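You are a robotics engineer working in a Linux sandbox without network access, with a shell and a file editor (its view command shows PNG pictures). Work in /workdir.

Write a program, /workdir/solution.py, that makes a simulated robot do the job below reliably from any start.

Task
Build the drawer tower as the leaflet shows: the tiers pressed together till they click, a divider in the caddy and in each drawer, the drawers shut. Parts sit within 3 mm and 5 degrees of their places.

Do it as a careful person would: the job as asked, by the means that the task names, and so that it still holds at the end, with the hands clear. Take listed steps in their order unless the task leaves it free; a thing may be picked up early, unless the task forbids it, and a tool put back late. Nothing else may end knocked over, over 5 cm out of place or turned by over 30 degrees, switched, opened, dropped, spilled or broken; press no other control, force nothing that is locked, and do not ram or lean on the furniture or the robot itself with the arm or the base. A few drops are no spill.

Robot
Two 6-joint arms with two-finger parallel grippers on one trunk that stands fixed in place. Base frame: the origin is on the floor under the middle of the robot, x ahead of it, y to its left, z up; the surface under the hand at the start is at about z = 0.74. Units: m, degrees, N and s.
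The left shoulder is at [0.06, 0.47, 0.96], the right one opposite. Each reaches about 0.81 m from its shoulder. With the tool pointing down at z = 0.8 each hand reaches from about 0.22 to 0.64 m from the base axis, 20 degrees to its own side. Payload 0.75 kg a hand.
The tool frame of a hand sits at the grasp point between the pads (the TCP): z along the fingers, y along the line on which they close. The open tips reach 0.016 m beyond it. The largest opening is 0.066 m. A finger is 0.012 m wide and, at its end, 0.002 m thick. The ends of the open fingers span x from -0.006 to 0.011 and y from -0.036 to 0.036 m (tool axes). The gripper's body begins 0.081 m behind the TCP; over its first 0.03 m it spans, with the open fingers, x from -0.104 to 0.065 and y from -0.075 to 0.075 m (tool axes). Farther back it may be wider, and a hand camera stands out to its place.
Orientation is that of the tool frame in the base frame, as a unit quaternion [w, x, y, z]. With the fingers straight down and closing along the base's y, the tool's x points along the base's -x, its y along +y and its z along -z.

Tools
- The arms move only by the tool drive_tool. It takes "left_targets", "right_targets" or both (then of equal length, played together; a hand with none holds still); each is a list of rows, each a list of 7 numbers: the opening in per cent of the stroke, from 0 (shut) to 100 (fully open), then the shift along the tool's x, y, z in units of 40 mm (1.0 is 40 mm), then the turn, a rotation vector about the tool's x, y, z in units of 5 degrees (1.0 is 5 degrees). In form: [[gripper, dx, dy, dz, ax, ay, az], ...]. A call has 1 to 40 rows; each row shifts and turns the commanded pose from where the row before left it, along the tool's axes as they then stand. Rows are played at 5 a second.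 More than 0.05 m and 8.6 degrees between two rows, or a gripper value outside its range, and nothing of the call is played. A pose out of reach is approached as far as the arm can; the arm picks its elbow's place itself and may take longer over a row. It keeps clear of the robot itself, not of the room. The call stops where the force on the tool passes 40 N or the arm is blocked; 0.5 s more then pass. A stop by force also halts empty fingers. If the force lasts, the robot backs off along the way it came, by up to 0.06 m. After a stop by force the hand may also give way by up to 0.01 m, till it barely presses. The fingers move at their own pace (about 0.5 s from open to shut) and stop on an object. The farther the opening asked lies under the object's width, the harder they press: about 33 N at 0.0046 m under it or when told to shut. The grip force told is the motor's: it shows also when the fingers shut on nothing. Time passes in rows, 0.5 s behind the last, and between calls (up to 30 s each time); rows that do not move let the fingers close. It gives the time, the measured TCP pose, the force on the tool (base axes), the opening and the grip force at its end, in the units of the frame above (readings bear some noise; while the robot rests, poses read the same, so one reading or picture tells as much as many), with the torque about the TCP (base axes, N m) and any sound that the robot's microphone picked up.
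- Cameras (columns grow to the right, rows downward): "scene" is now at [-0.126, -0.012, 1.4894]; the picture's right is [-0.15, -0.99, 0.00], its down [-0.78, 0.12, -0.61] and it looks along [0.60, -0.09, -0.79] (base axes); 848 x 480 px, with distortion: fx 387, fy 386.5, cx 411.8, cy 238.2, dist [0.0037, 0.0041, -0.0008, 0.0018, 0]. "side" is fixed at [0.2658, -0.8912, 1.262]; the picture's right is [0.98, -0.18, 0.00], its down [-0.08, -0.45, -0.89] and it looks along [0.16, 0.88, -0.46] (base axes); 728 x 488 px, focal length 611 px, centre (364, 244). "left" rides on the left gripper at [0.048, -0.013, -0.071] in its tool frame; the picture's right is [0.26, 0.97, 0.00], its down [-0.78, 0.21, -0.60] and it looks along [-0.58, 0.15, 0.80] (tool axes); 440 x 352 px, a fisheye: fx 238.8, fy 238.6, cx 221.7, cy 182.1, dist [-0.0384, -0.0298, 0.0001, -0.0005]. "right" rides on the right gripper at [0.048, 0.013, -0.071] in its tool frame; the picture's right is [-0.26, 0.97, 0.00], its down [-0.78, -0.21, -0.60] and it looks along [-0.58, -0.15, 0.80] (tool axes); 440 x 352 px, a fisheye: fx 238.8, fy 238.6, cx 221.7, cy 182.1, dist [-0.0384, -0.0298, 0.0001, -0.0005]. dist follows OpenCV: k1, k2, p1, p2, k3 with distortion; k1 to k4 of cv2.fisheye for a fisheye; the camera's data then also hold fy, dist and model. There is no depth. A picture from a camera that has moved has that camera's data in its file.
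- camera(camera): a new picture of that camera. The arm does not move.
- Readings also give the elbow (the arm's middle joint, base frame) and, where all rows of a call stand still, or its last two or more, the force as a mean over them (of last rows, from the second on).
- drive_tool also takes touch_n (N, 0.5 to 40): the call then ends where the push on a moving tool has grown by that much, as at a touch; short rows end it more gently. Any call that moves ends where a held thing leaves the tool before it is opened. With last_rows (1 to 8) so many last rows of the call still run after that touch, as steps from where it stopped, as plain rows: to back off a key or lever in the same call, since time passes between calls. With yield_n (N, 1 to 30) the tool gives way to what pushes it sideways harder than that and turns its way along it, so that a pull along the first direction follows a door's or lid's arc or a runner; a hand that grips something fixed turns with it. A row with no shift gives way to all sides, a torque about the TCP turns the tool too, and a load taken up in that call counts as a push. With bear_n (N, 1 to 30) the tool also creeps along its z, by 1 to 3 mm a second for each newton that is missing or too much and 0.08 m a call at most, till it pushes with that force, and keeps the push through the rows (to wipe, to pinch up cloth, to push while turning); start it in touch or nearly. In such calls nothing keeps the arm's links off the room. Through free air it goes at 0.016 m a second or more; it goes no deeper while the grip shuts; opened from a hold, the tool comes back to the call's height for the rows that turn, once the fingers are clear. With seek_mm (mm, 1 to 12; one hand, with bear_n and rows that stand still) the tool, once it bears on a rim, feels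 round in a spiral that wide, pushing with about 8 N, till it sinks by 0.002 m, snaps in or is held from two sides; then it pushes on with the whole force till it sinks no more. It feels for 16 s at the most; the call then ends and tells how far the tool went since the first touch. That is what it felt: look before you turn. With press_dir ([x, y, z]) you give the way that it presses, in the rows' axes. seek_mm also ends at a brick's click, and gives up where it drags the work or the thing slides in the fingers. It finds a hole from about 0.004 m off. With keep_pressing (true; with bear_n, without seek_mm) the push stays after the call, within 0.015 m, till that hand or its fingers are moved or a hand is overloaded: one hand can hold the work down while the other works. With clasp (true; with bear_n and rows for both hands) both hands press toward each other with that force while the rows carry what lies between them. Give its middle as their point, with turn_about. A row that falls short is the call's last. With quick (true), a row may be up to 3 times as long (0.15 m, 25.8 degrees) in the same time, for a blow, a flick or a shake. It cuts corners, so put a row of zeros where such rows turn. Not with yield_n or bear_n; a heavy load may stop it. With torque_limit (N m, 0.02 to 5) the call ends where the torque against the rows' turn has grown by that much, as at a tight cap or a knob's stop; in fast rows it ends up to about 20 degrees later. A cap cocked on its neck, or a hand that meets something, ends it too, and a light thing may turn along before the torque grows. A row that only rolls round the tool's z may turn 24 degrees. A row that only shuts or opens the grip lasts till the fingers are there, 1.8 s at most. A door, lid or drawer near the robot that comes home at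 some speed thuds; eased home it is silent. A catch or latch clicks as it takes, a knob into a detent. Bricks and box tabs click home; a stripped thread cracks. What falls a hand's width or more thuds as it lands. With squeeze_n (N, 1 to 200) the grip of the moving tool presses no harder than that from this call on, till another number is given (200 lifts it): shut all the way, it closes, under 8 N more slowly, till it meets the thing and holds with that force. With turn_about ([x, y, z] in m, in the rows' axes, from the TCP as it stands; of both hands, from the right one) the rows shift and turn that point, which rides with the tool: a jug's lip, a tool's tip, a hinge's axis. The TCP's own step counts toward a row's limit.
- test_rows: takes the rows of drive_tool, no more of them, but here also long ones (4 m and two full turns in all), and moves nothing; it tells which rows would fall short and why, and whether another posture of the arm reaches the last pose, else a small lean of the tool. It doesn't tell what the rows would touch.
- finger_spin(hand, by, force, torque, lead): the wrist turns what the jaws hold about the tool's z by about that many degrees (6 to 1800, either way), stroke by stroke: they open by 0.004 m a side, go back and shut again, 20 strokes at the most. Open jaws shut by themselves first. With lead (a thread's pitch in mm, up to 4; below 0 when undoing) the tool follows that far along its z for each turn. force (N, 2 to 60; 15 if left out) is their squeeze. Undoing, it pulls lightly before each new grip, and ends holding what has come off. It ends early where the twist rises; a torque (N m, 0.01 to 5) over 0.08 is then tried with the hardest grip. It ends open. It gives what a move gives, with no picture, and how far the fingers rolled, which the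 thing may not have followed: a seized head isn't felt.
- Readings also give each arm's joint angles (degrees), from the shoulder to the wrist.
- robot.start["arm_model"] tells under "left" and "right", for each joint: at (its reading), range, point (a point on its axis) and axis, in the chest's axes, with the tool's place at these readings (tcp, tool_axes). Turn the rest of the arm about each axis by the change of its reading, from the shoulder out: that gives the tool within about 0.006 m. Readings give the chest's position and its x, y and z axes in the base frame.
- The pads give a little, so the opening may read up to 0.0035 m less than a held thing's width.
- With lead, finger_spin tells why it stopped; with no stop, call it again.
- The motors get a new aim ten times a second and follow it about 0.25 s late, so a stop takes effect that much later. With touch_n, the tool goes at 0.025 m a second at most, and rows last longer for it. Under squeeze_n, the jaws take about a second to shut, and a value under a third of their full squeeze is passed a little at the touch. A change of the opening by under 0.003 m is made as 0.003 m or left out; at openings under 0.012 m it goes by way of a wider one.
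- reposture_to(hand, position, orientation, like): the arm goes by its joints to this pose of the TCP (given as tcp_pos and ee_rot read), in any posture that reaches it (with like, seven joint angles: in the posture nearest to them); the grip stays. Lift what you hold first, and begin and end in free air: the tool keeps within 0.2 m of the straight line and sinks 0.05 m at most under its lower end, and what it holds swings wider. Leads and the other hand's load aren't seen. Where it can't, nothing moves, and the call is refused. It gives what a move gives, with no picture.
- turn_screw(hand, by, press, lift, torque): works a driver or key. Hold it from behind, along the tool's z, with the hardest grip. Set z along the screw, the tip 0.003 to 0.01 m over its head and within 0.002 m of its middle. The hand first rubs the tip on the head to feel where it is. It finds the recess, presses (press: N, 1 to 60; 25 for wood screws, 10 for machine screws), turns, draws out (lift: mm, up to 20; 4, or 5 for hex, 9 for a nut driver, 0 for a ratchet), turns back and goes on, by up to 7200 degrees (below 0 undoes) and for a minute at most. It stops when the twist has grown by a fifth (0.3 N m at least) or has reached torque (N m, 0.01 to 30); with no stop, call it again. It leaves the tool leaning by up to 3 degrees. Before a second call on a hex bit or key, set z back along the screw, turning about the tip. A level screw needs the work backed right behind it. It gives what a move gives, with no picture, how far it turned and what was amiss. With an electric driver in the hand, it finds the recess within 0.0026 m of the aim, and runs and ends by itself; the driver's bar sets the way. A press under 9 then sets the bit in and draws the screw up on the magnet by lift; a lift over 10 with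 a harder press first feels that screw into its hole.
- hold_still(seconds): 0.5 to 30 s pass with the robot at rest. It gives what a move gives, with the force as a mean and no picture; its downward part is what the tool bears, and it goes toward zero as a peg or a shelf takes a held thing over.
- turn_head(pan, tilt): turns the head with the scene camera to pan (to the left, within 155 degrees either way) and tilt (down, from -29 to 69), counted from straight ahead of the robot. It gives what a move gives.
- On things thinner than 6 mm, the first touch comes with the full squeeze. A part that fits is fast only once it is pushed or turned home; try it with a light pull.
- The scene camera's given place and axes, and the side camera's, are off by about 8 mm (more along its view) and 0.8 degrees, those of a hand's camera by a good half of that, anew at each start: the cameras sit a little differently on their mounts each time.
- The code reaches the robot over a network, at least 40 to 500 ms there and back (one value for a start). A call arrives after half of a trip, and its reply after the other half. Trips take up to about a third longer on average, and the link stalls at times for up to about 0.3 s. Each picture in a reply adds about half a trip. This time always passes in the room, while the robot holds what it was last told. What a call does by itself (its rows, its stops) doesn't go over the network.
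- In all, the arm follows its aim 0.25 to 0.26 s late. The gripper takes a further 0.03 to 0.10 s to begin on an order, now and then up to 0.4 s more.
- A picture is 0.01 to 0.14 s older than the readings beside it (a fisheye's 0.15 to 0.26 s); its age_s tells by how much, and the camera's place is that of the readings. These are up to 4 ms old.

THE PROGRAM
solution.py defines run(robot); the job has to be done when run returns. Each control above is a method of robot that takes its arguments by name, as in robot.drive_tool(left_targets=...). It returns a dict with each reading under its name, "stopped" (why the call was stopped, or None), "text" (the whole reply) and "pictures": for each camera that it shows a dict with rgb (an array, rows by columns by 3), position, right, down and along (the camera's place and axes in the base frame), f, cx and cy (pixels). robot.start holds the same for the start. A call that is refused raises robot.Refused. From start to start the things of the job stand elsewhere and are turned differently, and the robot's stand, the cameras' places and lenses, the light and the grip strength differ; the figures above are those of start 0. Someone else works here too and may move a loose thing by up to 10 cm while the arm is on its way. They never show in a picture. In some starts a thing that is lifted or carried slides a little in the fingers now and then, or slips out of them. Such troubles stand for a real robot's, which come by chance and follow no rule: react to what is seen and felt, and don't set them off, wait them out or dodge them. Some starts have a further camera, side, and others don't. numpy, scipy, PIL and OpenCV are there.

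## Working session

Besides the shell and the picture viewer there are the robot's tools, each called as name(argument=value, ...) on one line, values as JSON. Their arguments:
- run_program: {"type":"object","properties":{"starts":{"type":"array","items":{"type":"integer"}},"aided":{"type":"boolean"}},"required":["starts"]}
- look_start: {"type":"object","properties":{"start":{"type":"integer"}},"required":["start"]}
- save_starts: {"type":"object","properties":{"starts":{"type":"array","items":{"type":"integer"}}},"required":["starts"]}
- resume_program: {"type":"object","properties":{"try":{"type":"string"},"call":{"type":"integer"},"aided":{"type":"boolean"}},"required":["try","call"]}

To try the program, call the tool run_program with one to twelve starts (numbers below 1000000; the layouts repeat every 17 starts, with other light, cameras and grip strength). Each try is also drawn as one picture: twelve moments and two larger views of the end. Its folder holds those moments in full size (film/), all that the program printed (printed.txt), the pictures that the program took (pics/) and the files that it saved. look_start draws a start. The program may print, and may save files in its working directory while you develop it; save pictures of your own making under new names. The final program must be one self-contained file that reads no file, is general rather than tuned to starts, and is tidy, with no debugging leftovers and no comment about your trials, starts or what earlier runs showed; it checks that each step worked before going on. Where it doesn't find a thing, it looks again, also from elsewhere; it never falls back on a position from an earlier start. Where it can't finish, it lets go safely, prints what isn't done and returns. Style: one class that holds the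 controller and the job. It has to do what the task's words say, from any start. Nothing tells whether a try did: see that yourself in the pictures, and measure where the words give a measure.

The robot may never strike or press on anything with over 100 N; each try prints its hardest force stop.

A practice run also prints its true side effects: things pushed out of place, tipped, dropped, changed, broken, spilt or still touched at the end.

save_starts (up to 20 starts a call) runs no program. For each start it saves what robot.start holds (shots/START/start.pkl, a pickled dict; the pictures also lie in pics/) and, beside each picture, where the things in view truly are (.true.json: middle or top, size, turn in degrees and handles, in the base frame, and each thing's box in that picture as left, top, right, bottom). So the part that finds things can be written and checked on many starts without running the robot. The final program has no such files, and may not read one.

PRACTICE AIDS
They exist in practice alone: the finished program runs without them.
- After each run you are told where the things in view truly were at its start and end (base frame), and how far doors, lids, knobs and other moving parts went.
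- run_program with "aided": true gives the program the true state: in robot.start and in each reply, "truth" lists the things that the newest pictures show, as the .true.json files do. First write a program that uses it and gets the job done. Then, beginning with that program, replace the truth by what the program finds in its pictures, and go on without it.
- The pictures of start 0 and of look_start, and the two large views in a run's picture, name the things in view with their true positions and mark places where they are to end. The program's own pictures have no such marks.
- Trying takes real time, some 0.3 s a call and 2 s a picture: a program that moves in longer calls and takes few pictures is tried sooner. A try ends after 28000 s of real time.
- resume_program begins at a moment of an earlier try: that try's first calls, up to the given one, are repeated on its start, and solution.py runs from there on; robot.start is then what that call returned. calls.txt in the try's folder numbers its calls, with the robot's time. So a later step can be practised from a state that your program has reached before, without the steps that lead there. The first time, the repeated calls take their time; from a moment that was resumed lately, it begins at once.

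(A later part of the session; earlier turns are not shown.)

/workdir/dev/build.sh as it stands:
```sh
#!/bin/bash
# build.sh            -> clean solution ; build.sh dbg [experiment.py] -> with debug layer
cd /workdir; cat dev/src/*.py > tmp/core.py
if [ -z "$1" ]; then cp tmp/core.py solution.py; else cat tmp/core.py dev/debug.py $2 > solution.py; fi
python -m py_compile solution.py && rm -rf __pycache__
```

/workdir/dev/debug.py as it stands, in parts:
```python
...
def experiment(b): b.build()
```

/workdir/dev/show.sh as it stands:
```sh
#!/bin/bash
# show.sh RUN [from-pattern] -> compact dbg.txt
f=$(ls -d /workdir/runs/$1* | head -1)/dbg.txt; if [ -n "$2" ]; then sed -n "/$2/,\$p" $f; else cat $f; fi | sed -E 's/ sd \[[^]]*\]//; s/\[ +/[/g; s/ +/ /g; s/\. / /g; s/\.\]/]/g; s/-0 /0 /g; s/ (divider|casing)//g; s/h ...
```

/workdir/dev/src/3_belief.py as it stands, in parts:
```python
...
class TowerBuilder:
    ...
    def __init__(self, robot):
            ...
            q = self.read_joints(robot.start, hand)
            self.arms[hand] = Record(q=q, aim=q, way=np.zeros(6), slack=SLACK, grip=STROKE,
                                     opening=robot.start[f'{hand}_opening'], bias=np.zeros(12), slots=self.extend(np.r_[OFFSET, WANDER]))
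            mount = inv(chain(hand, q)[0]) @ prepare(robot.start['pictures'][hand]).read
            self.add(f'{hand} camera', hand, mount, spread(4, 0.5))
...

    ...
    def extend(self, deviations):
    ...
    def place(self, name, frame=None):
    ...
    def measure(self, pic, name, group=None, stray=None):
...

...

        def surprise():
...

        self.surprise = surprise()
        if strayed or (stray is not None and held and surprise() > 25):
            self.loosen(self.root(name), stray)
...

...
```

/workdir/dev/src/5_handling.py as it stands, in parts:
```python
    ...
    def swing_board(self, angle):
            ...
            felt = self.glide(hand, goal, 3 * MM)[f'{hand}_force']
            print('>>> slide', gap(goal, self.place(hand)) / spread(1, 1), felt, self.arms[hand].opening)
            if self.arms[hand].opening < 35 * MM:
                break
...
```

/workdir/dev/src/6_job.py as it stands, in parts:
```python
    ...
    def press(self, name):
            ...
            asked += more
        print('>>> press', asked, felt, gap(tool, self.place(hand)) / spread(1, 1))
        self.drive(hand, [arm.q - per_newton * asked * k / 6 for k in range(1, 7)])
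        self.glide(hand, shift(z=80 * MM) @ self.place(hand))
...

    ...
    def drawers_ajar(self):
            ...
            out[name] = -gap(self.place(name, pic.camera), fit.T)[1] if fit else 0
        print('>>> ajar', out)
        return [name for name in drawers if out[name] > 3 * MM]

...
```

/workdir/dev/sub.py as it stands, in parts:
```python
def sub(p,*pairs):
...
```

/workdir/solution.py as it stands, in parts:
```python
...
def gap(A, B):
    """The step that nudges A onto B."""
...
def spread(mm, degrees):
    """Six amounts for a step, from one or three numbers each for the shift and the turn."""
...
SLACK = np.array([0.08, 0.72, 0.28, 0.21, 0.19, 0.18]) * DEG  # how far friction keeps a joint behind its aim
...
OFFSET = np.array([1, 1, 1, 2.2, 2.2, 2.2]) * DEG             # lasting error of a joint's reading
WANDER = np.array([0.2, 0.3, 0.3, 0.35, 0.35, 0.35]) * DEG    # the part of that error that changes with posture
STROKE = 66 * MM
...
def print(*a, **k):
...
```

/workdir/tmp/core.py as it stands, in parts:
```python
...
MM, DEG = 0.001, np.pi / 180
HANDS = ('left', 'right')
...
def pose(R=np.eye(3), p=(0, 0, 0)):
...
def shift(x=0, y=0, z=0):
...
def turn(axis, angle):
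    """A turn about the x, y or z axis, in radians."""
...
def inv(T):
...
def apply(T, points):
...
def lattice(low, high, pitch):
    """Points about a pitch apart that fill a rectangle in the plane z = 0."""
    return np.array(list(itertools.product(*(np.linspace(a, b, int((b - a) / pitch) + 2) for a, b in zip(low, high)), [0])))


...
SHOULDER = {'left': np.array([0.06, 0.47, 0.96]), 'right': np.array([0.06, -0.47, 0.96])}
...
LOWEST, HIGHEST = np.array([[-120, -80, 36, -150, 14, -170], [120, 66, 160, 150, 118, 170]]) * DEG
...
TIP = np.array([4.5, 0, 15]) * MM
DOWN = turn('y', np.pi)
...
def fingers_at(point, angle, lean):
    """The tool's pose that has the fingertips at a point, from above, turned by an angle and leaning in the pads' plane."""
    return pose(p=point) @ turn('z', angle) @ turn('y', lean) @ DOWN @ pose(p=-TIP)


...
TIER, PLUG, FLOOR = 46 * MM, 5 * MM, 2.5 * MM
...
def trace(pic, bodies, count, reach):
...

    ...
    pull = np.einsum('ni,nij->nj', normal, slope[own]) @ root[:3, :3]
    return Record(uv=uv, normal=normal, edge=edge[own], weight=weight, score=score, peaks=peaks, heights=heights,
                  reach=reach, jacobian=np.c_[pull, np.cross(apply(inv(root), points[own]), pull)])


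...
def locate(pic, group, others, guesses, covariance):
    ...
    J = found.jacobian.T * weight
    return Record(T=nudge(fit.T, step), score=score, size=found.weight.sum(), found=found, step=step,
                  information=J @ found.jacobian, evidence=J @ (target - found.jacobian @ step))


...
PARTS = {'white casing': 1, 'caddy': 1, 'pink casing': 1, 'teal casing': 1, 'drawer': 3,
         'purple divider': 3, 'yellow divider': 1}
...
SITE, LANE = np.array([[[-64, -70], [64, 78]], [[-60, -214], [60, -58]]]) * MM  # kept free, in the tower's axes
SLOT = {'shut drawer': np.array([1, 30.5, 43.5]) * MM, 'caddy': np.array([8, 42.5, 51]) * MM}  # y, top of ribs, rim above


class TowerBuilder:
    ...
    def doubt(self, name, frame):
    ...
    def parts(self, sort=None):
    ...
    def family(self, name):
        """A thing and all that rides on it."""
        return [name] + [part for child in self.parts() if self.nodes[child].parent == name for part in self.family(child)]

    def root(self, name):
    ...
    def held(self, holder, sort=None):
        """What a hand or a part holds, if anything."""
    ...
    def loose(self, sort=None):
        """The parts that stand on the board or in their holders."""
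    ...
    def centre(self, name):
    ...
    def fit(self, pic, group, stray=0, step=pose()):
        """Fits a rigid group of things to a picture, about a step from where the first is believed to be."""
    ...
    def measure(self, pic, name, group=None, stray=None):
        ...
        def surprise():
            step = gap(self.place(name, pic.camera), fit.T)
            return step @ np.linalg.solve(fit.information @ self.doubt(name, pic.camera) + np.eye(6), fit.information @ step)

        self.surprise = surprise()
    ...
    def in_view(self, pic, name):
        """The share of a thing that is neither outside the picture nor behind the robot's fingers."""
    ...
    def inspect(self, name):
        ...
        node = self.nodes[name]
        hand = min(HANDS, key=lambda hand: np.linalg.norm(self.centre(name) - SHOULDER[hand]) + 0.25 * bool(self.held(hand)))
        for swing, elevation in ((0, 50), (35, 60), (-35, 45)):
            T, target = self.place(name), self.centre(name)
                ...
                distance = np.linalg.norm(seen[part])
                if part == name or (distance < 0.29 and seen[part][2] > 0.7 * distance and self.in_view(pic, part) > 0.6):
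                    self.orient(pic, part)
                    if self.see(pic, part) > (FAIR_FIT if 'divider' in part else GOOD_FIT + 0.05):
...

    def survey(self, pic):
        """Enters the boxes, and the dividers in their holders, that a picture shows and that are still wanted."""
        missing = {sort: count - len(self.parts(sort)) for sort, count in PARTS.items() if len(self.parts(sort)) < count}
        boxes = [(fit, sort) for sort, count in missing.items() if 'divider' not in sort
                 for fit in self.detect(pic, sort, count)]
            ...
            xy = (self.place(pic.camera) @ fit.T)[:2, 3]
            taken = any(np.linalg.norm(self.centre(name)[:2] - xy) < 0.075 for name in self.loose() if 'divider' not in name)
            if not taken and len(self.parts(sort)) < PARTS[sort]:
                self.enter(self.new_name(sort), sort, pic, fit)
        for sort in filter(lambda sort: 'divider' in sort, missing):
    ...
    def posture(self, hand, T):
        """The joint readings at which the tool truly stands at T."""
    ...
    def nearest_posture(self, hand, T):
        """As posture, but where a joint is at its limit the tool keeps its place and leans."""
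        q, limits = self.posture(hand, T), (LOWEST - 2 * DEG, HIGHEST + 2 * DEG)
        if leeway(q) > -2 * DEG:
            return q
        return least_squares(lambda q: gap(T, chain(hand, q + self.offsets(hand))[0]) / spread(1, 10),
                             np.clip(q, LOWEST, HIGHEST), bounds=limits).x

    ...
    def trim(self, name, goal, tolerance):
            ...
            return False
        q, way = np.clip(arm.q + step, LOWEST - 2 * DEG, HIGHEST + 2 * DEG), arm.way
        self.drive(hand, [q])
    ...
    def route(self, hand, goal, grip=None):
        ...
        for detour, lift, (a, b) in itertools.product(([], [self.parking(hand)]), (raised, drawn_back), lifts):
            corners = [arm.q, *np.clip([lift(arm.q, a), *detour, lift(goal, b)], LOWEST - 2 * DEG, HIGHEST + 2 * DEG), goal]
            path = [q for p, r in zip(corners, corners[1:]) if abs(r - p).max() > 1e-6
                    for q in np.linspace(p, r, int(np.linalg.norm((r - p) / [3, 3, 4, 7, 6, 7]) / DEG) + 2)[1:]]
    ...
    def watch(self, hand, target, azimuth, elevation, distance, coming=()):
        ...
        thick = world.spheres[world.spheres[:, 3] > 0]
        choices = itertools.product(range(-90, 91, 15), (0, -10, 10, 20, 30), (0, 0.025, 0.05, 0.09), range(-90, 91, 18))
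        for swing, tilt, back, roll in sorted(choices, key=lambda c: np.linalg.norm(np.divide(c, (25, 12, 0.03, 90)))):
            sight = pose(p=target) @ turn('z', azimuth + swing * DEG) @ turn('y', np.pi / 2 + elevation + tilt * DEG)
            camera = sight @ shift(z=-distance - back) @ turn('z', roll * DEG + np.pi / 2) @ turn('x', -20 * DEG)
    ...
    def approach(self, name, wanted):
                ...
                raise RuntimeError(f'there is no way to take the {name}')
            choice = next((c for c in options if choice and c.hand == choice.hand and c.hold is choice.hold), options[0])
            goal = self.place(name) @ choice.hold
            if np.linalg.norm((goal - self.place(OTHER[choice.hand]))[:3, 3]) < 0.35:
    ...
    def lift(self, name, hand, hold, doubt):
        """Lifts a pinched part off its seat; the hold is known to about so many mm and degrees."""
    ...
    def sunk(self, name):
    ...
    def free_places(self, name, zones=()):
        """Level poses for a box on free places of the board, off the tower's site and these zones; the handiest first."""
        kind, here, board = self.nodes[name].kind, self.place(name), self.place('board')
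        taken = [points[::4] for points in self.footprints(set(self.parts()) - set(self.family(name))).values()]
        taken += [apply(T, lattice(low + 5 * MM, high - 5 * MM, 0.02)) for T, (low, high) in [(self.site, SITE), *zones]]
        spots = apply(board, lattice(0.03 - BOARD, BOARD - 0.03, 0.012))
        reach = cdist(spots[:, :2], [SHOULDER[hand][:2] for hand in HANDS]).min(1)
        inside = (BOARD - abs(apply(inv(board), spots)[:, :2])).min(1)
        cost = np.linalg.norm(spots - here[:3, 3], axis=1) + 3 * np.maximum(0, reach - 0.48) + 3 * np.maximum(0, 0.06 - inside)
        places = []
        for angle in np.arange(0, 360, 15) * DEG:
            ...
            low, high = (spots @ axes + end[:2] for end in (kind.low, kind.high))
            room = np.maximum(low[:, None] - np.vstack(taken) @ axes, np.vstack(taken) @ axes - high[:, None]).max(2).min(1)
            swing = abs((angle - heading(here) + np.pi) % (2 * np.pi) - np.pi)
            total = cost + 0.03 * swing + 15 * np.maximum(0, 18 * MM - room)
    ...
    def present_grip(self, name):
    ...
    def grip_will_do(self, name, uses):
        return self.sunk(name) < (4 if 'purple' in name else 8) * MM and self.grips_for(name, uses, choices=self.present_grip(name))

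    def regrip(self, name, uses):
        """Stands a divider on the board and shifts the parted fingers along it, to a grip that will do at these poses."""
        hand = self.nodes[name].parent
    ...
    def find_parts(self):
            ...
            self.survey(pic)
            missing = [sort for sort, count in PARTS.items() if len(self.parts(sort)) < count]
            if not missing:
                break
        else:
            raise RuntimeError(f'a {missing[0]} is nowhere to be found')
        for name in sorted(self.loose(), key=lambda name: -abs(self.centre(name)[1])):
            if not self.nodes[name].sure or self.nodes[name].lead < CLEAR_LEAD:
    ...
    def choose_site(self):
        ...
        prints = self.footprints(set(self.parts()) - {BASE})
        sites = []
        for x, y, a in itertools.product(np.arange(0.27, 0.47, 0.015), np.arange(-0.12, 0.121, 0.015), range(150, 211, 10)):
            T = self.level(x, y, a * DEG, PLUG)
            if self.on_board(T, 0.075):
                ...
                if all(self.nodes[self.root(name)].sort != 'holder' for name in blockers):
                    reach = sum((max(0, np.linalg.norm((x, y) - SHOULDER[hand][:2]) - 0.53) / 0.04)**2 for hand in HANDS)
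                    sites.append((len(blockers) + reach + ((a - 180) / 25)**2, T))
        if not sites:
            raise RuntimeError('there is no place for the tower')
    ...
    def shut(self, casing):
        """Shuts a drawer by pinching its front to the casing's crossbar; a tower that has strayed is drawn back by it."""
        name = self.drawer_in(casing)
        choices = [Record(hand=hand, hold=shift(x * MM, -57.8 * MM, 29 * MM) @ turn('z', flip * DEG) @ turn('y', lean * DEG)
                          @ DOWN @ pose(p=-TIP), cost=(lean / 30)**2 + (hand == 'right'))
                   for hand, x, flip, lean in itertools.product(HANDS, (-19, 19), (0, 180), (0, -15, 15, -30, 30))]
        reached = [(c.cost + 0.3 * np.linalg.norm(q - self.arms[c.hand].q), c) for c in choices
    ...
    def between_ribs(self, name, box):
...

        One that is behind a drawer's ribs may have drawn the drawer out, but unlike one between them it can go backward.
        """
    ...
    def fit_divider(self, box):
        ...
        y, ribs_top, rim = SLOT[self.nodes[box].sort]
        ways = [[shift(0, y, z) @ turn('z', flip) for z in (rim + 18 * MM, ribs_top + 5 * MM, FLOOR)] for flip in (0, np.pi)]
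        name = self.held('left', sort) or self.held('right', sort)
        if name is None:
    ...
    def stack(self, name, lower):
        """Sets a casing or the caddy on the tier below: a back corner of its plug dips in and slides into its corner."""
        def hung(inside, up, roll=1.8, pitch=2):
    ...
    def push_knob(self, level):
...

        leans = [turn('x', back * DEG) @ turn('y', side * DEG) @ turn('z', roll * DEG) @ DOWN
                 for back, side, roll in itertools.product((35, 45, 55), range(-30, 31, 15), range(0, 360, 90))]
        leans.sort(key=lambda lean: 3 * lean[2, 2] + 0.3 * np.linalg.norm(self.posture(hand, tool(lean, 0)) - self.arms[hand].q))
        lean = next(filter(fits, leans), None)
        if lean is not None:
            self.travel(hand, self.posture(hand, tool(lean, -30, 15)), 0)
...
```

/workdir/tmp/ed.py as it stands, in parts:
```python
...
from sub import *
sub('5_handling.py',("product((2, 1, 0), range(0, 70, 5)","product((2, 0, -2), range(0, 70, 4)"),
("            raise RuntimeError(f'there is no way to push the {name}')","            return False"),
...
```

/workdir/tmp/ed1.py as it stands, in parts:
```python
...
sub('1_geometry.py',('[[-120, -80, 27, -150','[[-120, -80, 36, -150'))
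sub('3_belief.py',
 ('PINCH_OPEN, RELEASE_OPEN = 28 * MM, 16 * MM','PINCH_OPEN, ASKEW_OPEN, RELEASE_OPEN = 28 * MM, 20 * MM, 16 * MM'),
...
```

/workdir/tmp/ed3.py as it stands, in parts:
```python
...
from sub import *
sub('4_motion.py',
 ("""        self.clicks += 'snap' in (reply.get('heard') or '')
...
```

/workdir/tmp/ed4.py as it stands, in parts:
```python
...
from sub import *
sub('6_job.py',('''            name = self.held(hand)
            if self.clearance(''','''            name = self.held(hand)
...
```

```bash
cd /workdir && cat dev/sub.py && cat dev/debug.py && python dev/moves.py 048_start149 588 600; W=150 dev/show.sh 048_start149 | grep -n -i "trouble\|stop\|slide" | head -50
```

```text
def sub(p,*pairs):
    p='/workdir/dev/'+(p if p.startswith('debug') else 'src/'+p); s=open(p).read()
    for a,b in pairs:
        assert a in s,(p,a); s=s.replace(a,b)
    open(p,'w').write(s)
def between(p,a,b,new):
    p='/workdir/dev/src/'+p; s=open(p).read(); i=s.index(a); j=s.index(b,i) if b else len(s)
    open(p,'w').write(s[:i]+new+s[j:])


# ======== debugging layer (dev only)
import pickle, time, traceback, os, builtins
RESUME = None
OUTF = open('dbg.txt', 'w')
def print(*a, **k):
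    builtins.print(*a, file=OUTF, flush=True)
    if str(a[0]).startswith(('Trouble', 'Not done')): builtins.print(LOG.calls, str(a[0])[:110])
np.set_printoptions(precision=2, suppress=True, linewidth=200)
KNAME = {id(k): n for n, k in KINDS.items()}
LOG = Record(pics=[], fits=[], calls=0, tag='', truth=None, moves=[], drives=[], t=0)
_locate, _prepare = locate, prepare
def show6(s): return np.round(s / spread(1, 1), 1)
def prepare(data):
    pic = _prepare(data); pic.index = len(LOG.pics); LOG.pics.append(({**data, 'rgb': cv2.imencode('.jpg', np.asarray(data['rgb'], np.uint8), [cv2.IMWRITE_JPEG_QUALITY, 97, cv2.IMWRITE_JPEG_SAMPLING_FACTOR, cv2.IMWRITE_JPEG_SAMPLING_FACTOR_444])[1]}, LOG.truth)); return pic
def locate(pic, group, others, guesses, covariance):
    t = time.process_time(); fit = _locate(pic, group, others, guesses, covariance)
    LOG.fits.append(dict(pic=pic.index, group=[(KNAME[id(k)], T) for k, T in group], others=[(KNAME[id(k)], T) for k, T in others],
                         guesses=guesses, cov=covariance, T=fit and fit.T, score=fit and fit.score, size=fit and fit.size, tag=LOG.tag, secs=time.process_time() - t))
    return fit
class Spy:
    def __init__(s, robot): s._r = robot; s.start = robot.start; s.Refused = robot.Refused; LOG.truth = robot.start.get('truth')
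    def __getattr__(s, name):
        def call(**k):
            r = getattr(s._r, name)(**k); LOG.calls += 1
            if name == 'camera': LOG.truth = r.get('truth')
            else:
                LOG.t = r.get('t'); LOG.moves.append((LOG.calls, name, k, {a: b for a, b in r.items() if a not in ('pictures', 'truth')}))
                odd = [l for l in r['text'].split('\n') if l and not l.startswith(('left_', 'right_', 't:', 'chest', 'head pan', 'left joints allow', 'right joints allow', 'stops so far'))]
                if odd: print('   !!', LOG.calls, odd)
            return r
        return call
class Debug(TowerBuilder):
    def truth_error(s, name):
        node = s.nodes[name]; sort = node.sort
        if sort == 'holder': name = s.family(name)[-1]; node = s.nodes[name]; sort = node.sort
        if not LOG.truth or sort == 'holder': return ''
        things = LOG.truth['things'] if isinstance(LOG.truth, dict) else LOG.truth
        if isinstance(things, dict): things = [t for v in things.values() for t in (v['things'] if isinstance(v, dict) else v)]
        c = apply(s.place(name), {'drawer': [0, -.0118, .02], 'shut drawer': [0, -.0118, .02], 'caddy': [0, 0, .0285]}.get(sort, (node.kind.low + node.kind.high) / 2))
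        near = [t for t in things if all(w in t['name'] for w in sort.replace('shut', '').split())]
        if not near: return ''
        t = min(near, key=lambda t: np.linalg.norm(c - t['centre'])); m = 180 if 'divider' in sort else 360
        s.terr = (c - t['centre']) * 1e3
        return f"T {np.round((c - t['centre']) * 1e3, 1)} {(heading(s.place(name)) / DEG - t['yaw'] + m / 2) % m - m / 2:.1f} {np.arccos(min(1, s.place(name)[2, 2])) / DEG:.1f}/{t['tilt']}"
    def measure(s, pic, name, *a, **k):
        LOG.tag = name; n = len(LOG.fits); before = s.place(name, pic.camera); sd = np.sqrt(np.diag(s.doubt(name, pic.camera)))
        s.surprise = 0; ok = super().measure(pic, name, *a, **k)
        print(f"  c{LOG.calls} p{pic.index} f{n} {pic.camera[:5]} {name}: {'ok' if ok else 'NO'}", ' '.join(f"{f['score'] or 0:.2f}/{f['size'] or 0:.0f}" for f in LOG.fits[n:]),
              f's{s.surprise:.0f}', show6(gap(before, s.place(name, pic.camera))), 'sd', show6(sd), s.truth_error(name))
        return ok
    def orient(s, pic, name):
        before = s.nodes[name].lead; T = s.nodes[name].T; super().orient(pic, name)
        if s.nodes[name].lead != before: print(f"  lead {name} {s.nodes[name].lead:.2f}", 'flipped' * bool(abs(T - s.nodes[name].T).max() > 1))
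    def drive(s, hand, path, *a, **k):
        arm = s.arms[hand]; before = arm.q, arm.way, arm.aim
        r = super().drive(hand, path, *a, **k)
        LOG.drives.append((LOG.calls, hand, *before, np.array(path), arm.q, arm.way, arm.aim)); return r
    def observe(s, name, target, *a):
        T = super().observe(name, target, *a); e = []
        for n in (name, target if target in TIERS else s.nodes[target].parent):
            s.terr = None; s.truth_error(n); e.append(s.terr)
        print(f'> c{LOG.calls} rel', show6(gap(pose(), T @ (turn('z', np.pi) if T[0, 0] < 0 else pose()))), 'off', None if e[0] is None or e[1] is None else np.round((e[0] - e[1]) @ s.place(target)[:3, :3], 1))
        return T
    def checkpoint(s, tag):
        print(f'== {tag}: call {LOG.calls} t {LOG.t}')
        state = {k: v for k, v in s.__dict__.items() if k != 'robot' and not callable(v)}
        state['nodes'] = {k: Record(**{**vars(n), 'kind': None}) for k, n in s.nodes.items()}
        pickle.dump(state, open(f'state_{LOG.calls}.pkl', 'wb'))
    def restore(s, path):
        s.__dict__.update(pickle.load(open(path, 'rb')))
        for n in s.nodes.values(): n.kind = KINDS.get(n.sort); n.T = pose(Rotation.from_matrix(n.T[:3, :3]).as_matrix(), n.T[:3, 3])
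        if not hasattr(s, 'backdrop'): s.backdrop = s.place('board') @ shift(y=0.3)
def traced_method(name):
    def method(s, *a, **k):
        if name == 'attempt': s.checkpoint(f'{a[0].__name__} {list(a[1:])}')
        elif name == 'get_clear': s.checkpoint('get_clear')
        else: print(f'- c{LOG.calls} {name}', [x for x in a if isinstance(x, str)])
        return getattr(TowerBuilder, name)(s, *a, **k)
    method.__name__ = name
    return method
STEPS = ('attempt', 'fit_drawer', 'fit_divider', 'stack', 'shut', 'press', 'get_clear', 'find', 'set_down')
for _n in STEPS + ('push_knob', 'regrip', 'swing_board', 'finish', 'inspect', 'pick', 'put', 'relocate', 'align', 'release', 'recover'):
    if hasattr(TowerBuilder, _n) and _n not in Debug.__dict__: setattr(Debug, _n, traced_method(_n))
def run(robot):
    t = time.process_time()
    if RESUME:
        b = Debug.__new__(Debug); b.robot = Spy(robot); b.restore(RESUME); LOG.calls = int(RESUME.split('_')[-1][:-4])
    else: b = Debug(Spy(robot))
    try: experiment(b)
    except Exception: print(traceback.format_exc()[-700:]); builtins.print(traceback.format_exc().splitlines()[-1])
    b.checkpoint('end'); print('cpu', time.process_time() - t, 'pics', len(LOG.pics))
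    pickle.dump(LOG.__dict__, open('log.pkl', 'wb'))
def experiment(b): b.build()
588 l 1 [460. 136. 768.] [ 49.  38. 104. -82.  26. -68.] o 64.3 F [-5.  5. 10.]  
589 l 1 [460. 136. 768.] [ 49.  38. 104. -82.  25. -69.] o 64.0 F [-3.  5.  9.]  
590 l 1 [460. 136. 768.] [ 49.  39. 104. -80.  26. -70.] o 63.8 F [1. 0. 8.]  
591 l 1 [461. 136. 768.] [ 49.  39. 104. -80.  26. -70.] o 63.8 F [-3.  4. 11.]  
592 l 1 [461. 136. 768.] [ 49.  39. 103. -78.  26. -72.] o 64.0 F [-1.  3. 12.]  
593 l 1 [461. 138. 768.] [ 49.  39. 103. -78.  26. -71.] o 50.0 F [-3.  2. 17.]  
594 l 3 [462. 138. 768.] [ 49.  38. 103. -76.  26. -74.] o 50.0 F [-13.   9.  19.]  
595 l 4 [461. 138. 768.] [ 49.  38. 103. -75.  26. -74.] o 50.0 F [-3.  1. -1.]  
596 l 2 [462. 138. 768.] [ 49.  39. 103. -77.  27. -73.] o 50.2 F [-2.  0.  5.]  stopped in row 2 (left hand): 
597 l 1 [462. 138. 768.] [ 49.  39. 103. -76.  27. -73.] o 65.7 F [-3.  2.  3.]  
598 l 5 [430. 142. 809.] [ 52.  30. 110. -72.  29. -76.] o 65.9 F [ 7. -7. -7.]  
599 l 32 [ 328.  440. 1084.] [  7. -27. 113.  -2.  79.   7.] o 65.9 F [ 8. -2.  3.]  
63:Trouble: the drawer 3 is not where it should be.
172:Trouble: the pink sits on the rim of the white.
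294:Trouble: the teal sits on the rim of the pink.
358:>>> slide [-0.36 0.19 -0.48 -0.19 -0.14 0.41] [17.7, -15.2, -6.0] 0.05
359:>>> slide [0.82 0.47 0.68 -0.13 0.01 0.49] [17.2, -14.3, -4.8] 0.05
360:>>> slide [0.11 0.09 0.68 0.08 0.23 0.34] [16.5, -14.3, -6.0] 0.05
361:>>> slide [-0.11 0.07 -0.35 0.05 -0.16 0.28] [17.0, -12.5, -8.3] 0.05
362:>>> slide [0.05 -0.4 -0.77 0.03 0.08 0.3 ] [17.4, -14.3, -7.0] 0.05
405:>>> slide [-6.01 -1.71 -0.85 0.18 -0.74 -0.2 ] [-12.8, 9.2, 18.8] 0.05
406:>>> slide [-9.02 -1.56 1.97 0.17 -0.85 -0.21] [-2.9, 1.0, -1.3] 0.05
407: !! 596 ['stopped in row 2 (left hand): the force on the tool passed its limit at 40 N (the readings are from after the stop); the commanded pose is n
408:Trouble: the left arm stopped: stopped in row 2 (left hand): the force on the tool passed its limit at 40 N (the readings are from after the stop); th
416:>>> slide [-5.82 -1.77 -0.36 0.49 -0.5 -0.32] [-22.9, 17.1, 24.2] 0.05
417:>>> slide [-9.91 -1.6 3.18 0.42 -1.02 -0.28] [-12.9, 7.6, 2.0] 0.05
418:>>> slide [-0.86 0.15 2.29 -0.18 -0.21 0.13] [-16.5, 11.7, 12.6] 0.05
419:>>> slide [-6.8 -0.99 1.28 0.16 -0.87 -0.09] [-12.5, 9.4, -4.4] 0.05
420:>>> slide [-0.01 -0.28 0.68 0.01 0.01 0.26] [-20.3, 16.4, 10.1] 0.05
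421:>>> slide [-2.29 0.28 2.33 -0.47 -0.18 0.28] [-8.0, 6.8, -12.7] 0.05
422:>>> slide [0.62 -0.3 -1 0.43 0.24 0.4 ] [-17.9, 15.6, 4.5] 0.05
```

```bash
cd /workdir && cp -r dev/src dev/src_048 && cat > tmp/e.py <<'EOF'
import sys; sys.path.insert(0,'/workdir/dev')
from sub import *
sub('3_belief.py', ("        self.surprise = surprise()\n", ""),
 ("""            self.arms[hand] = Record(q=q, aim=q, way=np.zeros(6), slack=SLACK, grip=STROKE,
                                     opening=robot.start[f'{hand}_opening'], bias=np.zeros(12), slots=self.extend(np.r_[OFFSET, WANDER]))
""", """            self.arms[hand] = Record(q=q, aim=q, way=np.zeros(6), slack=SLACK, opening=robot.start[f'{hand}_opening'],
                                     grip=STROKE, bias=np.zeros(12), slots=self.extend(np.r_[OFFSET, WANDER]))
"""))
sub('5_handling.py', ("            print('>>> slide', gap(goal, self.place(hand)) / spread(1, 1), felt, self.arms[hand].opening)\n", ""))
sub('6_job.py', ("        print('>>> press', asked, felt, gap(tool, self.place(hand)) / spread(1, 1))\n", ""),
  ("        print('>>> ajar', out)\n", ""))
EOF
python tmp/e.py && dev/build.sh && cat > dev/lint.py <<'EOF'
import ast, re, collections
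s = open('/workdir/solution.py').read(); t = ast.parse(s)
words = collections.Counter(re.findall(r'\w+', s))
names = collections.Counter([n.id for n in ast.walk(t) if isinstance(n, ast.Name) and isinstance(n.ctx, ast.Load)] + [n.attr for n in ast.walk(t) if isinstance(n, ast.Attribute) and isinstance(n.ctx, ast.Load)])
for n in ast.walk(t):
    if isinstance(n, ast.FunctionDef):
        if not names[n.name] and n.name not in ('run', '__init__'): print('unused def', n.name)
        loads = {m.id for m in ast.walk(n) if isinstance(m, ast.Name) and isinstance(m.ctx, ast.Load)}
        for a in n.args.args:
            if a.arg not in loads: print('unused arg', n.name, a.arg)
        for m in ast.walk(n):
            if isinstance(m, ast.Name) and isinstance(m.ctx, ast.Store) and m.id not in loads and m.id != '_': print('unused local', n.name, m.id)
    if isinstance(n, (ast.Import, ast.ImportFrom)):
        for a in n.names:
            if not names[a.asname or a.name]: print('unused import', a.name)
    if isinstance(n, ast.Attribute) and isinstance(n.ctx, ast.Store) and not names[n.attr]: print('unused attr', n.attr)
    if isinstance(n, ast.Call) and getattr(n.func, 'id', '') == 'Record':
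        attrs = {m.attr for m in ast.walk(t) if isinstance(m, ast.Attribute)}
        for k in n.keywords:
            if k.arg and k.arg not in attrs: print('unused field', k.arg, n.lineno)
for n in t.body:
    if isinstance(n, ast.Assign):
        for m in ast.walk(n.targets[0]):
            if isinstance(m, ast.Name) and not names[m.id]: print('unused const', m.id)
for i, l in enumerate(s.split('\n'), 1):
    if len(l) > 120: print(i, len(l), l.strip()[:60])
EOF
python dev/lint.py
```

```text
unused field uv 381
unused field found 464
unused const JOINT_SIGNS
86 124 return np.array(list(itertools.product(*(np.linspace(a, b, i
129 124 """The tool's pose that has the fingertips at a point, from 
565 122 SLOT = {'shut drawer': np.array([1, 30.5, 43.5]) * MM, 'cadd
679 123 return [name] + [part for child in self.parts() if self.node
789 125 return step @ np.linalg.solve(fit.information @ self.doubt(n
821 125 hand = min(HANDS, key=lambda hand: np.linalg.norm(self.centr
831 122 if part == name or (distance < 0.29 and seen[part][2] > 0.7 
874 121 missing = {sort: count - len(self.parts(sort)) for sort, cou
879 125 taken = any(np.linalg.norm(self.centre(name)[:2] - xy) < 0.0
1131 124 corners = [arm.q, *np.clip([lift(arm.q, a), *detour, lift(go
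1191 121 choices = itertools.product(range(-90, 91, 15), (0, -10, 10,
1240 121 choice = next((c for c in options if choice and c.hand == ch
1409 122 """Level poses for a box on free places of the board, off th
1412 121 taken += [apply(T, lattice(low + 5 * MM, high - 5 * MM, 0.02
1416 127 cost = np.linalg.norm(spots - here[:3, 3], axis=1) + 3 * np.
1421 124 room = np.maximum(low[:, None] - np.vstack(taken) @ axes, np
1455 132 return self.sunk(name) < (4 if 'purple' in name else 8) * MM
1458 122 """Stands a divider on the board and shifts the parted finge
1582 124 for x, y, a in itertools.product(np.arange(0.27, 0.47, 0.015
1587 121 reach = sum((max(0, np.linalg.norm((x, y) - SHOULDER[hand][:
1677 122 """Shuts a drawer by pinching its front to the casing's cros
1679 124 choices = [Record(hand=hand, hold=shift(x * MM, -57.8 * MM, 
1739 121 One that is behind a drawer's ribs may have drawn the drawer
1763 125 ways = [[shift(0, y, z) @ turn('z', flip) for z in (rim + 18
1809 121 """Sets a casing or the caddy on the tier below: a back corn
1873 129 leans.sort(key=lambda lean: 3 * lean[2, 2] + 0.3 * np.linalg
```

```bash
cd /workdir && cat dev/ov.py; grep -n "found\.normal\|fit\.step\|\.found\b\|JOINT_SIGNS" dev/src/*.py dev/*.py | head -20
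```

```text
"""ov.py RUN f1 f2 ... [-z zoom] [-r refit with current code] [-raw] -> tmp/ov.png: fits overlaid, cropped."""
import sys,pickle,glob,numpy as np,cv2
sys.path.insert(0,'/workdir/tmp')
from core import *
def load(run):
    L=pickle.load(open(sorted(glob.glob(f'/workdir/runs/{run}*/log.pkl'),key=len)[0],'rb'))
    for d,t in L['pics']:
        if d['rgb'].ndim<3:d['rgb']=cv2.imdecode(d['rgb'],1)
    return L
def kinds(l):return [(KINDS[k],T) for k,T in l]
def refit(L,i):
    f=L['fits'][i];return locate(prepare(L['pics'][f['pic']][0]),kinds(f['group']),kinds(f['others']),f['guesses'],f['cov'])
def tile(L,i,size=420,re=False,raw=False,pad=25):
    f=L['fits'][i];pic=prepare(L['pics'][f['pic']][0]);T=f['T'] if f['T'] is not None else f['guesses'][0];sc=f['score']
    if re:
        r=refit(L,i);T,sc=(r.T,r.score) if r else (T,0)
    bodies=[(k.fine,T@l) for k,l in kinds(f['group'])]+[(k.fine,l) for k,l in kinds(f['others'])]
    fo=trace(pic,bodies,len(f['group']),3)
    uv=fo.uv if fo else project(pic,T[None,:3,3])
    lo,hi=uv.min(0)-pad,uv.max(0)+pad;c=(lo+hi)/2;z=size/(hi-lo).max()
    M=np.array([[z,0,size/2-z*c[0]],[0,z,size/2-z*c[1]]])
    img=np.clip(pic.rgb*(150/pic.level),0,255).astype(np.uint8)
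    im=cv2.warpAffine(img[...,::-1].copy(),M,(size,size),flags=cv2.INTER_CUBIC)
    if fo and not raw:
        for p,s in zip(uv,fo.score[:,6]):
            cv2.circle(im,tuple(np.rint((M@[*p,1])*8).astype(int)),9,(0,255,0) if s>.45 else (0,0,255),-1,cv2.LINE_AA,3)
    cv2.putText(im,f"f{i} p{f['pic']} {f['tag'][-16:]} {sc or 0:.2f}",(3,14),0,.45,(0,255,255),1,cv2.LINE_AA)
    return im
def sheet(ts,cols=3,name='ov'):
    ts=ts+[np.zeros_like(ts[0])]*(-len(ts)%min(cols,len(ts)))
    cv2.imwrite(f'/workdir/tmp/{name}.png',np.vstack([np.hstack(ts[i:i+cols]) for i in range(0,len(ts),cols)]))
if __name__=='__main__':
    a=sys.argv[1:];L=load(a[0]);ts=[]
    for x in a[1:]:
        if x[0]=='-':continue
        if x[0]=='p':
            pic=prepare(L['pics'][int(x[1:])][0]);im=np.clip(pic.rgb*(150/pic.level),0,255).astype(np.uint8)[...,::-1]
            z=420/im.shape[1];ts.append(cv2.warpAffine(im.copy(),np.array([[z,0,0],[0,z,30.]]),(420,420)));cv2.putText(ts[-1],x,(3,14),0,.45,(0,255,255),1)
        else:ts.append(tile(L,int(x.rstrip('r')),re='-r' in a,raw=x[-1]=='r'))
    sheet(ts)
dev/src/1_geometry.py:92:JOINT_SIGNS = {'left': np.array([-1, 1, 1, -1, 1, -1]), 'right': np.ones(6)}
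```

```bash
cd /workdir && cat > tmp/e.py <<'EOF'
import sys; sys.path.insert(0,'/workdir/dev')
from sub import *
sub('1_geometry.py',
 ("JOINT_SIGNS = {'left': np.array([-1, 1, 1, -1, 1, -1]), 'right': np.ones(6)}\n", ""),
 ("""    return np.array(list(itertools.product(*(np.linspace(a, b, int((b - a) / pitch) + 2) for a, b in zip(low, high)), [0])))
""", """    xs, ys = (np.linspace(a, b, int((b - a) / pitch) + 2) for a, b in zip(low, high))
    return np.array(list(itertools.product(xs, ys, [0])))
"""),
 ('''"""The tool's pose that has the fingertips at a point, from above, turned by an angle and leaning in the pads' plane."""''',
  '''"""The tool's pose with the fingertips down at a point, turned by an angle and leaning in the pads' plane."""'''))
sub('2_vision.py',
 ("""    return Record(uv=uv, normal=normal, edge=edge[own], weight=weight, score=score, peaks=peaks, heights=heights,
                  reach=reach, jacobian=np.c_[pull, np.cross(apply(inv(root), points[own]), pull)])
""", """    return Record(edge=edge[own], weight=weight, score=score, peaks=peaks, heights=heights, reach=reach,
                  jacobian=np.c_[pull, np.cross(apply(inv(root), points[own]), pull)])
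"""),
 ("size=found.weight.sum(), found=found, step=step,\n", "size=found.weight.sum(),\n"))
sub('3_belief.py',
 ("""SLOT = {'shut drawer': np.array([1, 30.5, 43.5]) * MM, 'caddy': np.array([8, 42.5, 51]) * MM}  # y, top of ribs, rim above
""", """# A divider's slots: how far back they are, the height of their ribs, and that of the rim above them.
SLOT = {'shut drawer': np.array([1, 30.5, 43.5]) * MM, 'caddy': np.array([8, 42.5, 51]) * MM}
"""),
 ("""        return [name] + [part for child in self.parts() if self.nodes[child].parent == name for part in self.family(child)]
""", """        children = [child for child in self.parts() if self.nodes[child].parent == name]
        return [name] + [part for child in children for part in self.family(child)]
"""),
 ("""            return step @ np.linalg.solve(fit.information @ self.doubt(name, pic.camera) + np.eye(6), fit.information @ step)
""", """            both = fit.information @ self.doubt(name, pic.camera) + np.eye(6)
            return step @ np.linalg.solve(both, fit.information @ step)
"""),
 ("""        hand = min(HANDS, key=lambda hand: np.linalg.norm(self.centre(name) - SHOULDER[hand]) + 0.25 * bool(self.held(hand)))
""", """        hand = min(HANDS, key=lambda h: np.linalg.norm(self.centre(name) - SHOULDER[h]) + 0.25 * bool(self.held(h)))
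"""),
 ("""                if part == name or (distance < 0.29 and seen[part][2] > 0.7 * distance and self.in_view(pic, part) > 0.6):
""", """                close = distance < 0.29 and seen[part][2] > 0.7 * distance
                if part == name or (close and self.in_view(pic, part) > 0.6):
"""),
 ("""        missing = {sort: count - len(self.parts(sort)) for sort, count in PARTS.items() if len(self.parts(sort)) < count}
        boxes""", """        missing = self.missing()
        boxes"""),
 ("""    def survey(self, pic):
""", """    def missing(self):
        \"\"\"How many parts of each sort have not been seen yet.\"\"\"
        return {sort: count - len(self.parts(sort)) for sort, count in PARTS.items() if len(self.parts(sort)) < count}

    def survey(self, pic):
"""),
 ("""            taken = any(np.linalg.norm(self.centre(name)[:2] - xy) < 0.075 for name in self.loose() if 'divider' not in name)
            if not taken and len(self.parts(sort)) < PARTS[sort]:
""", """            taken = [self.centre(name)[:2] for name in self.loose() if 'divider' not in name]
            if sort in self.missing() and all(np.linalg.norm(place - xy) >= 0.075 for place in taken):
"""))
sub('4_motion.py',
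 ("""            corners = [arm.q, *np.clip([lift(arm.q, a), *detour, lift(goal, b)], LOWEST - 2 * DEG, HIGHEST + 2 * DEG), goal]
""", """            corners = [arm.q, *np.clip([lift(arm.q, a), *detour, lift(goal, b)], *UTMOST), goal]
"""),
 ("""        q, limits = self.posture(hand, T), (LOWEST - 2 * DEG, HIGHEST + 2 * DEG)
""", """        q = self.posture(hand, T)
"""), ("bounds=limits", "bounds=UTMOST"),
 ("np.clip(arm.q + step, LOWEST - 2 * DEG, HIGHEST + 2 * DEG)", "np.clip(arm.q + step, *UTMOST)"),
 ("""        choices = itertools.product(range(-90, 91, 15), (0, -10, 10, 20, 30), (0, 0.025, 0.05, 0.09), range(-90, 91, 18))
        for swing, tilt, back, roll in sorted(choices, key=lambda c: np.linalg.norm(np.divide(c, (25, 12, 0.03, 90)))):
""", """        views = itertools.product(range(-90, 91, 15), (0, -10, 10, 20, 30), (0, 0.025, 0.05, 0.09), range(-90, 91, 18))
        for swing, tilt, back, roll in sorted(views, key=lambda v: np.linalg.norm(np.divide(v, (25, 12, 0.03, 90)))):
"""))
sub('1_geometry.py', ("SAG = ", "UTMOST = LOWEST - 2 * DEG, HIGHEST + 2 * DEG\nSAG = "))
sub('5_handling.py',
 ("""            choice = next((c for c in options if choice and c.hand == choice.hand and c.hold is choice.hold), options[0])
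""", """            same = [c for c in options if choice and c.hand == choice.hand and c.hold is choice.hold]
            choice = (same or options)[0]
"""),
 ('''"""Level poses for a box on free places of the board, off the tower's site and these zones; the handiest first."""''',
  '''"""Poses for a part on free places of the board, off the tower's site and these zones; the handiest first."""'''),
 ("""        taken += [apply(T, lattice(low + 5 * MM, high - 5 * MM, 0.02)) for T, (low, high) in [(self.site, SITE), *zones]]
""", """        for T, (low, high) in [(self.site, SITE), *zones]:
            taken.append(apply(T, lattice(low + 5 * MM, high - 5 * MM, 0.02)))
"""),
 ("""        cost = np.linalg.norm(spots - here[:3, 3], axis=1) + 3 * np.maximum(0, reach - 0.48) + 3 * np.maximum(0, 0.06 - inside)
""", """        awkward = np.maximum(0, reach - 0.48) + np.maximum(0, 0.06 - inside)
        cost = np.linalg.norm(spots - here[:3, 3], axis=1) + 3 * awkward
"""),
 ("""            room = np.maximum(low[:, None] - np.vstack(taken) @ axes, np.vstack(taken) @ axes - high[:, None]).max(2).min(1)
""", """            others = np.vstack(taken) @ axes
            room = np.maximum(low[:, None] - others, others - high[:, None]).max(2).min(1)
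"""),
 ("""        return self.sunk(name) < (4 if 'purple' in name else 8) * MM and self.grips_for(name, uses, choices=self.present_grip(name))
""", """        firm = self.sunk(name) < (4 if 'purple' in name else 8) * MM
        return firm and self.grips_for(name, uses, choices=self.present_grip(name))
"""),
 ('''"""Stands a divider on the board and shifts the parted fingers along it, to a grip that will do at these poses."""''',
  '''"""Stands a divider on the board and shifts the parted fingers to a grip that will do at these poses."""'''))
sub('6_job.py',
 ("""            missing = [sort for sort, count in PARTS.items() if len(self.parts(sort)) < count]
            if not missing:
                break
        else:
            raise RuntimeError(f'a {missing[0]} is nowhere to be found')
""", """            if not self.missing():
                break
        else:
            raise RuntimeError(f'a {min(self.missing())} is nowhere to be found')
"""),
 ("""        sites = []
        for x, y, a in itertools.product(np.arange(0.27, 0.47, 0.015), np.arange(-0.12, 0.121, 0.015), range(150, 211, 10)):
""", """        sites, xs, ys = [], np.arange(0.27, 0.47, 0.015), np.arange(-0.12, 0.121, 0.015)
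        for x, y, a in itertools.product(xs, ys, range(150, 211, 10)):
"""),
 ("""                    reach = sum((max(0, np.linalg.norm((x, y) - SHOULDER[hand][:2]) - 0.53) / 0.04)**2 for hand in HANDS)
                    sites.append((len(blockers) + reach + ((a - 180) / 25)**2, T))
""", """                    reach = np.array([np.linalg.norm((x, y) - SHOULDER[hand][:2]) for hand in HANDS])
                    strain = ((np.maximum(0, reach - 0.53) / 0.04)**2).sum()
                    sites.append((len(blockers) + strain + ((a - 180) / 25)**2, T))
"""),
 ('''"""Shuts a drawer by pinching its front to the casing's crossbar; a tower that has strayed is drawn back by it."""''',
  '''"""Shuts a drawer by pinching its front to the casing's crossbar, and draws a strayed tower back by them."""'''),
 ("""        choices = [Record(hand=hand, hold=shift(x * MM, -57.8 * MM, 29 * MM) @ turn('z', flip * DEG) @ turn('y', lean * DEG)
                          @ DOWN @ pose(p=-TIP), cost=(lean / 30)**2 + (hand == 'right'))
""", """        choices = [Record(hand=hand, hold=fingers_at(np.array([x, -57.8, 29]) * MM, flip * DEG, lean * DEG),
                          cost=(lean / 30)**2 + (hand == 'right'))
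"""),
 ("One that is behind a drawer's ribs may have drawn the drawer out, but unlike one between them it can go backward.",
  "One behind a drawer's ribs may have drawn the drawer out, but unlike one between them it can go backward."),
 ("""        ways = [[shift(0, y, z) @ turn('z', flip) for z in (rim + 18 * MM, ribs_top + 5 * MM, FLOOR)] for flip in (0, np.pi)]
""", """        heights = rim + 18 * MM, ribs_top + 5 * MM, FLOOR
        ways = [[shift(0, y, z) @ turn('z', flip) for z in heights] for flip in (0, np.pi)]
"""),
 ('''"""Sets a casing or the caddy on the tier below: a back corner of its plug dips in and slides into its corner."""''',
  '''"""Sets a tier on the one below: a back corner of its plug dips in and slides into the corner of the rim."""'''),
 ("""        leans.sort(key=lambda lean: 3 * lean[2, 2] + 0.3 * np.linalg.norm(self.posture(hand, tool(lean, 0)) - self.arms[hand].q))
        lean = next(filter(fits, leans), None)
""", """        lean = next(filter(fits, sorted(leans, key=cost)), None)
"""),
 ("""        leans = [turn('x', back""", """        def cost(lean):
            return 3 * lean[2, 2] + 0.3 * np.linalg.norm(self.posture(hand, tool(lean, 0)) - self.arms[hand].q)

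        leans = [turn('x', back"""))
EOF
python tmp/e.py && cat > dev/build.sh <<'EOF'
#!/bin/bash
# build.sh            -> clean solution ; build.sh dbg [experiment.py] -> with debug layer
cd /workdir; cat dev/src/*.py > tmp/core.py
if [ -z "$1" ]; then cp tmp/core.py solution.py; else cat tmp/core.py dev/debug.py $2 > solution.py; fi
sed -i 's/return Record(edge=edge\[own\]/return Record(uv=uv, edge=edge[own]/' tmp/core.py
python -m py_compile solution.py && rm -rf __pycache__
EOF
dev/build.sh && python dev/lint.py; wc solution.py; cat dev/verdict.py
```

```text
  1995  13134 105738 solution.py
import sys,glob,pickle,numpy as np
for d in sorted(glob.glob(f'/workdir/runs/{sys.argv[1]}*')):
    try: L=pickle.load(open(d+'/log.pkl','rb'))
    except Exception as e: print(d[-12:],'no log'); continue
    things=L['truth']
    if isinstance(things,dict): things=things.get('things',things)
    if isinstance(things,dict): things=[t for v in things.values() for t in (v['things'] if isinstance(v,dict) else v)]
    ref=[t for t in things if 'pink' in t['name']]
    if not ref: print(d[-12:],'no pink'); continue
    ref=ref[0]; a=np.radians(ref['yaw']); R=np.array([[np.cos(a),np.sin(a),0],[-np.sin(a),np.cos(a),0],[0,0,1]])
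    want={'drawer':[(0,-13,z) for z in(-44,2,48)],'purple':[(0,0,z) for z in(-46.5,0,46)],'yellow':[(0,8,97)],'teal':[(0,0,46)],'caddy':[(0,0,100)],'white casing':[(0,0,-46.5)]}
    out=[]
    for k,ps in want.items():
        for t in things:
            if k in t['name'] and 'shirt' not in t['name']:
                p=R@(np.array(t['centre'])-ref['centre'])*1e3; m=180 if 'divider' in t['name'] else 360
                out.append((min(np.linalg.norm(p-q) for q in ps),abs((t.get('yaw',ref['yaw'])-ref['yaw']+m/2)%m-m/2),t.get('tilt',0),k))
    txt=open(d+'/dbg.txt').read()
    print(d[-12:],len(out),'parts; worst %.1f mm (%s)'%(max(out)[0],max(out)[3]),'yaw',max(o[1] for o in out),'tilt',max(o[2] for o in out),'troubles',txt.count('Trouble'),'snaps',txt.count('snap'),'pops',txt.count('pop'),'thuds',txt.count('thud'),'NOT DONE'*('Not done' in txt))
```

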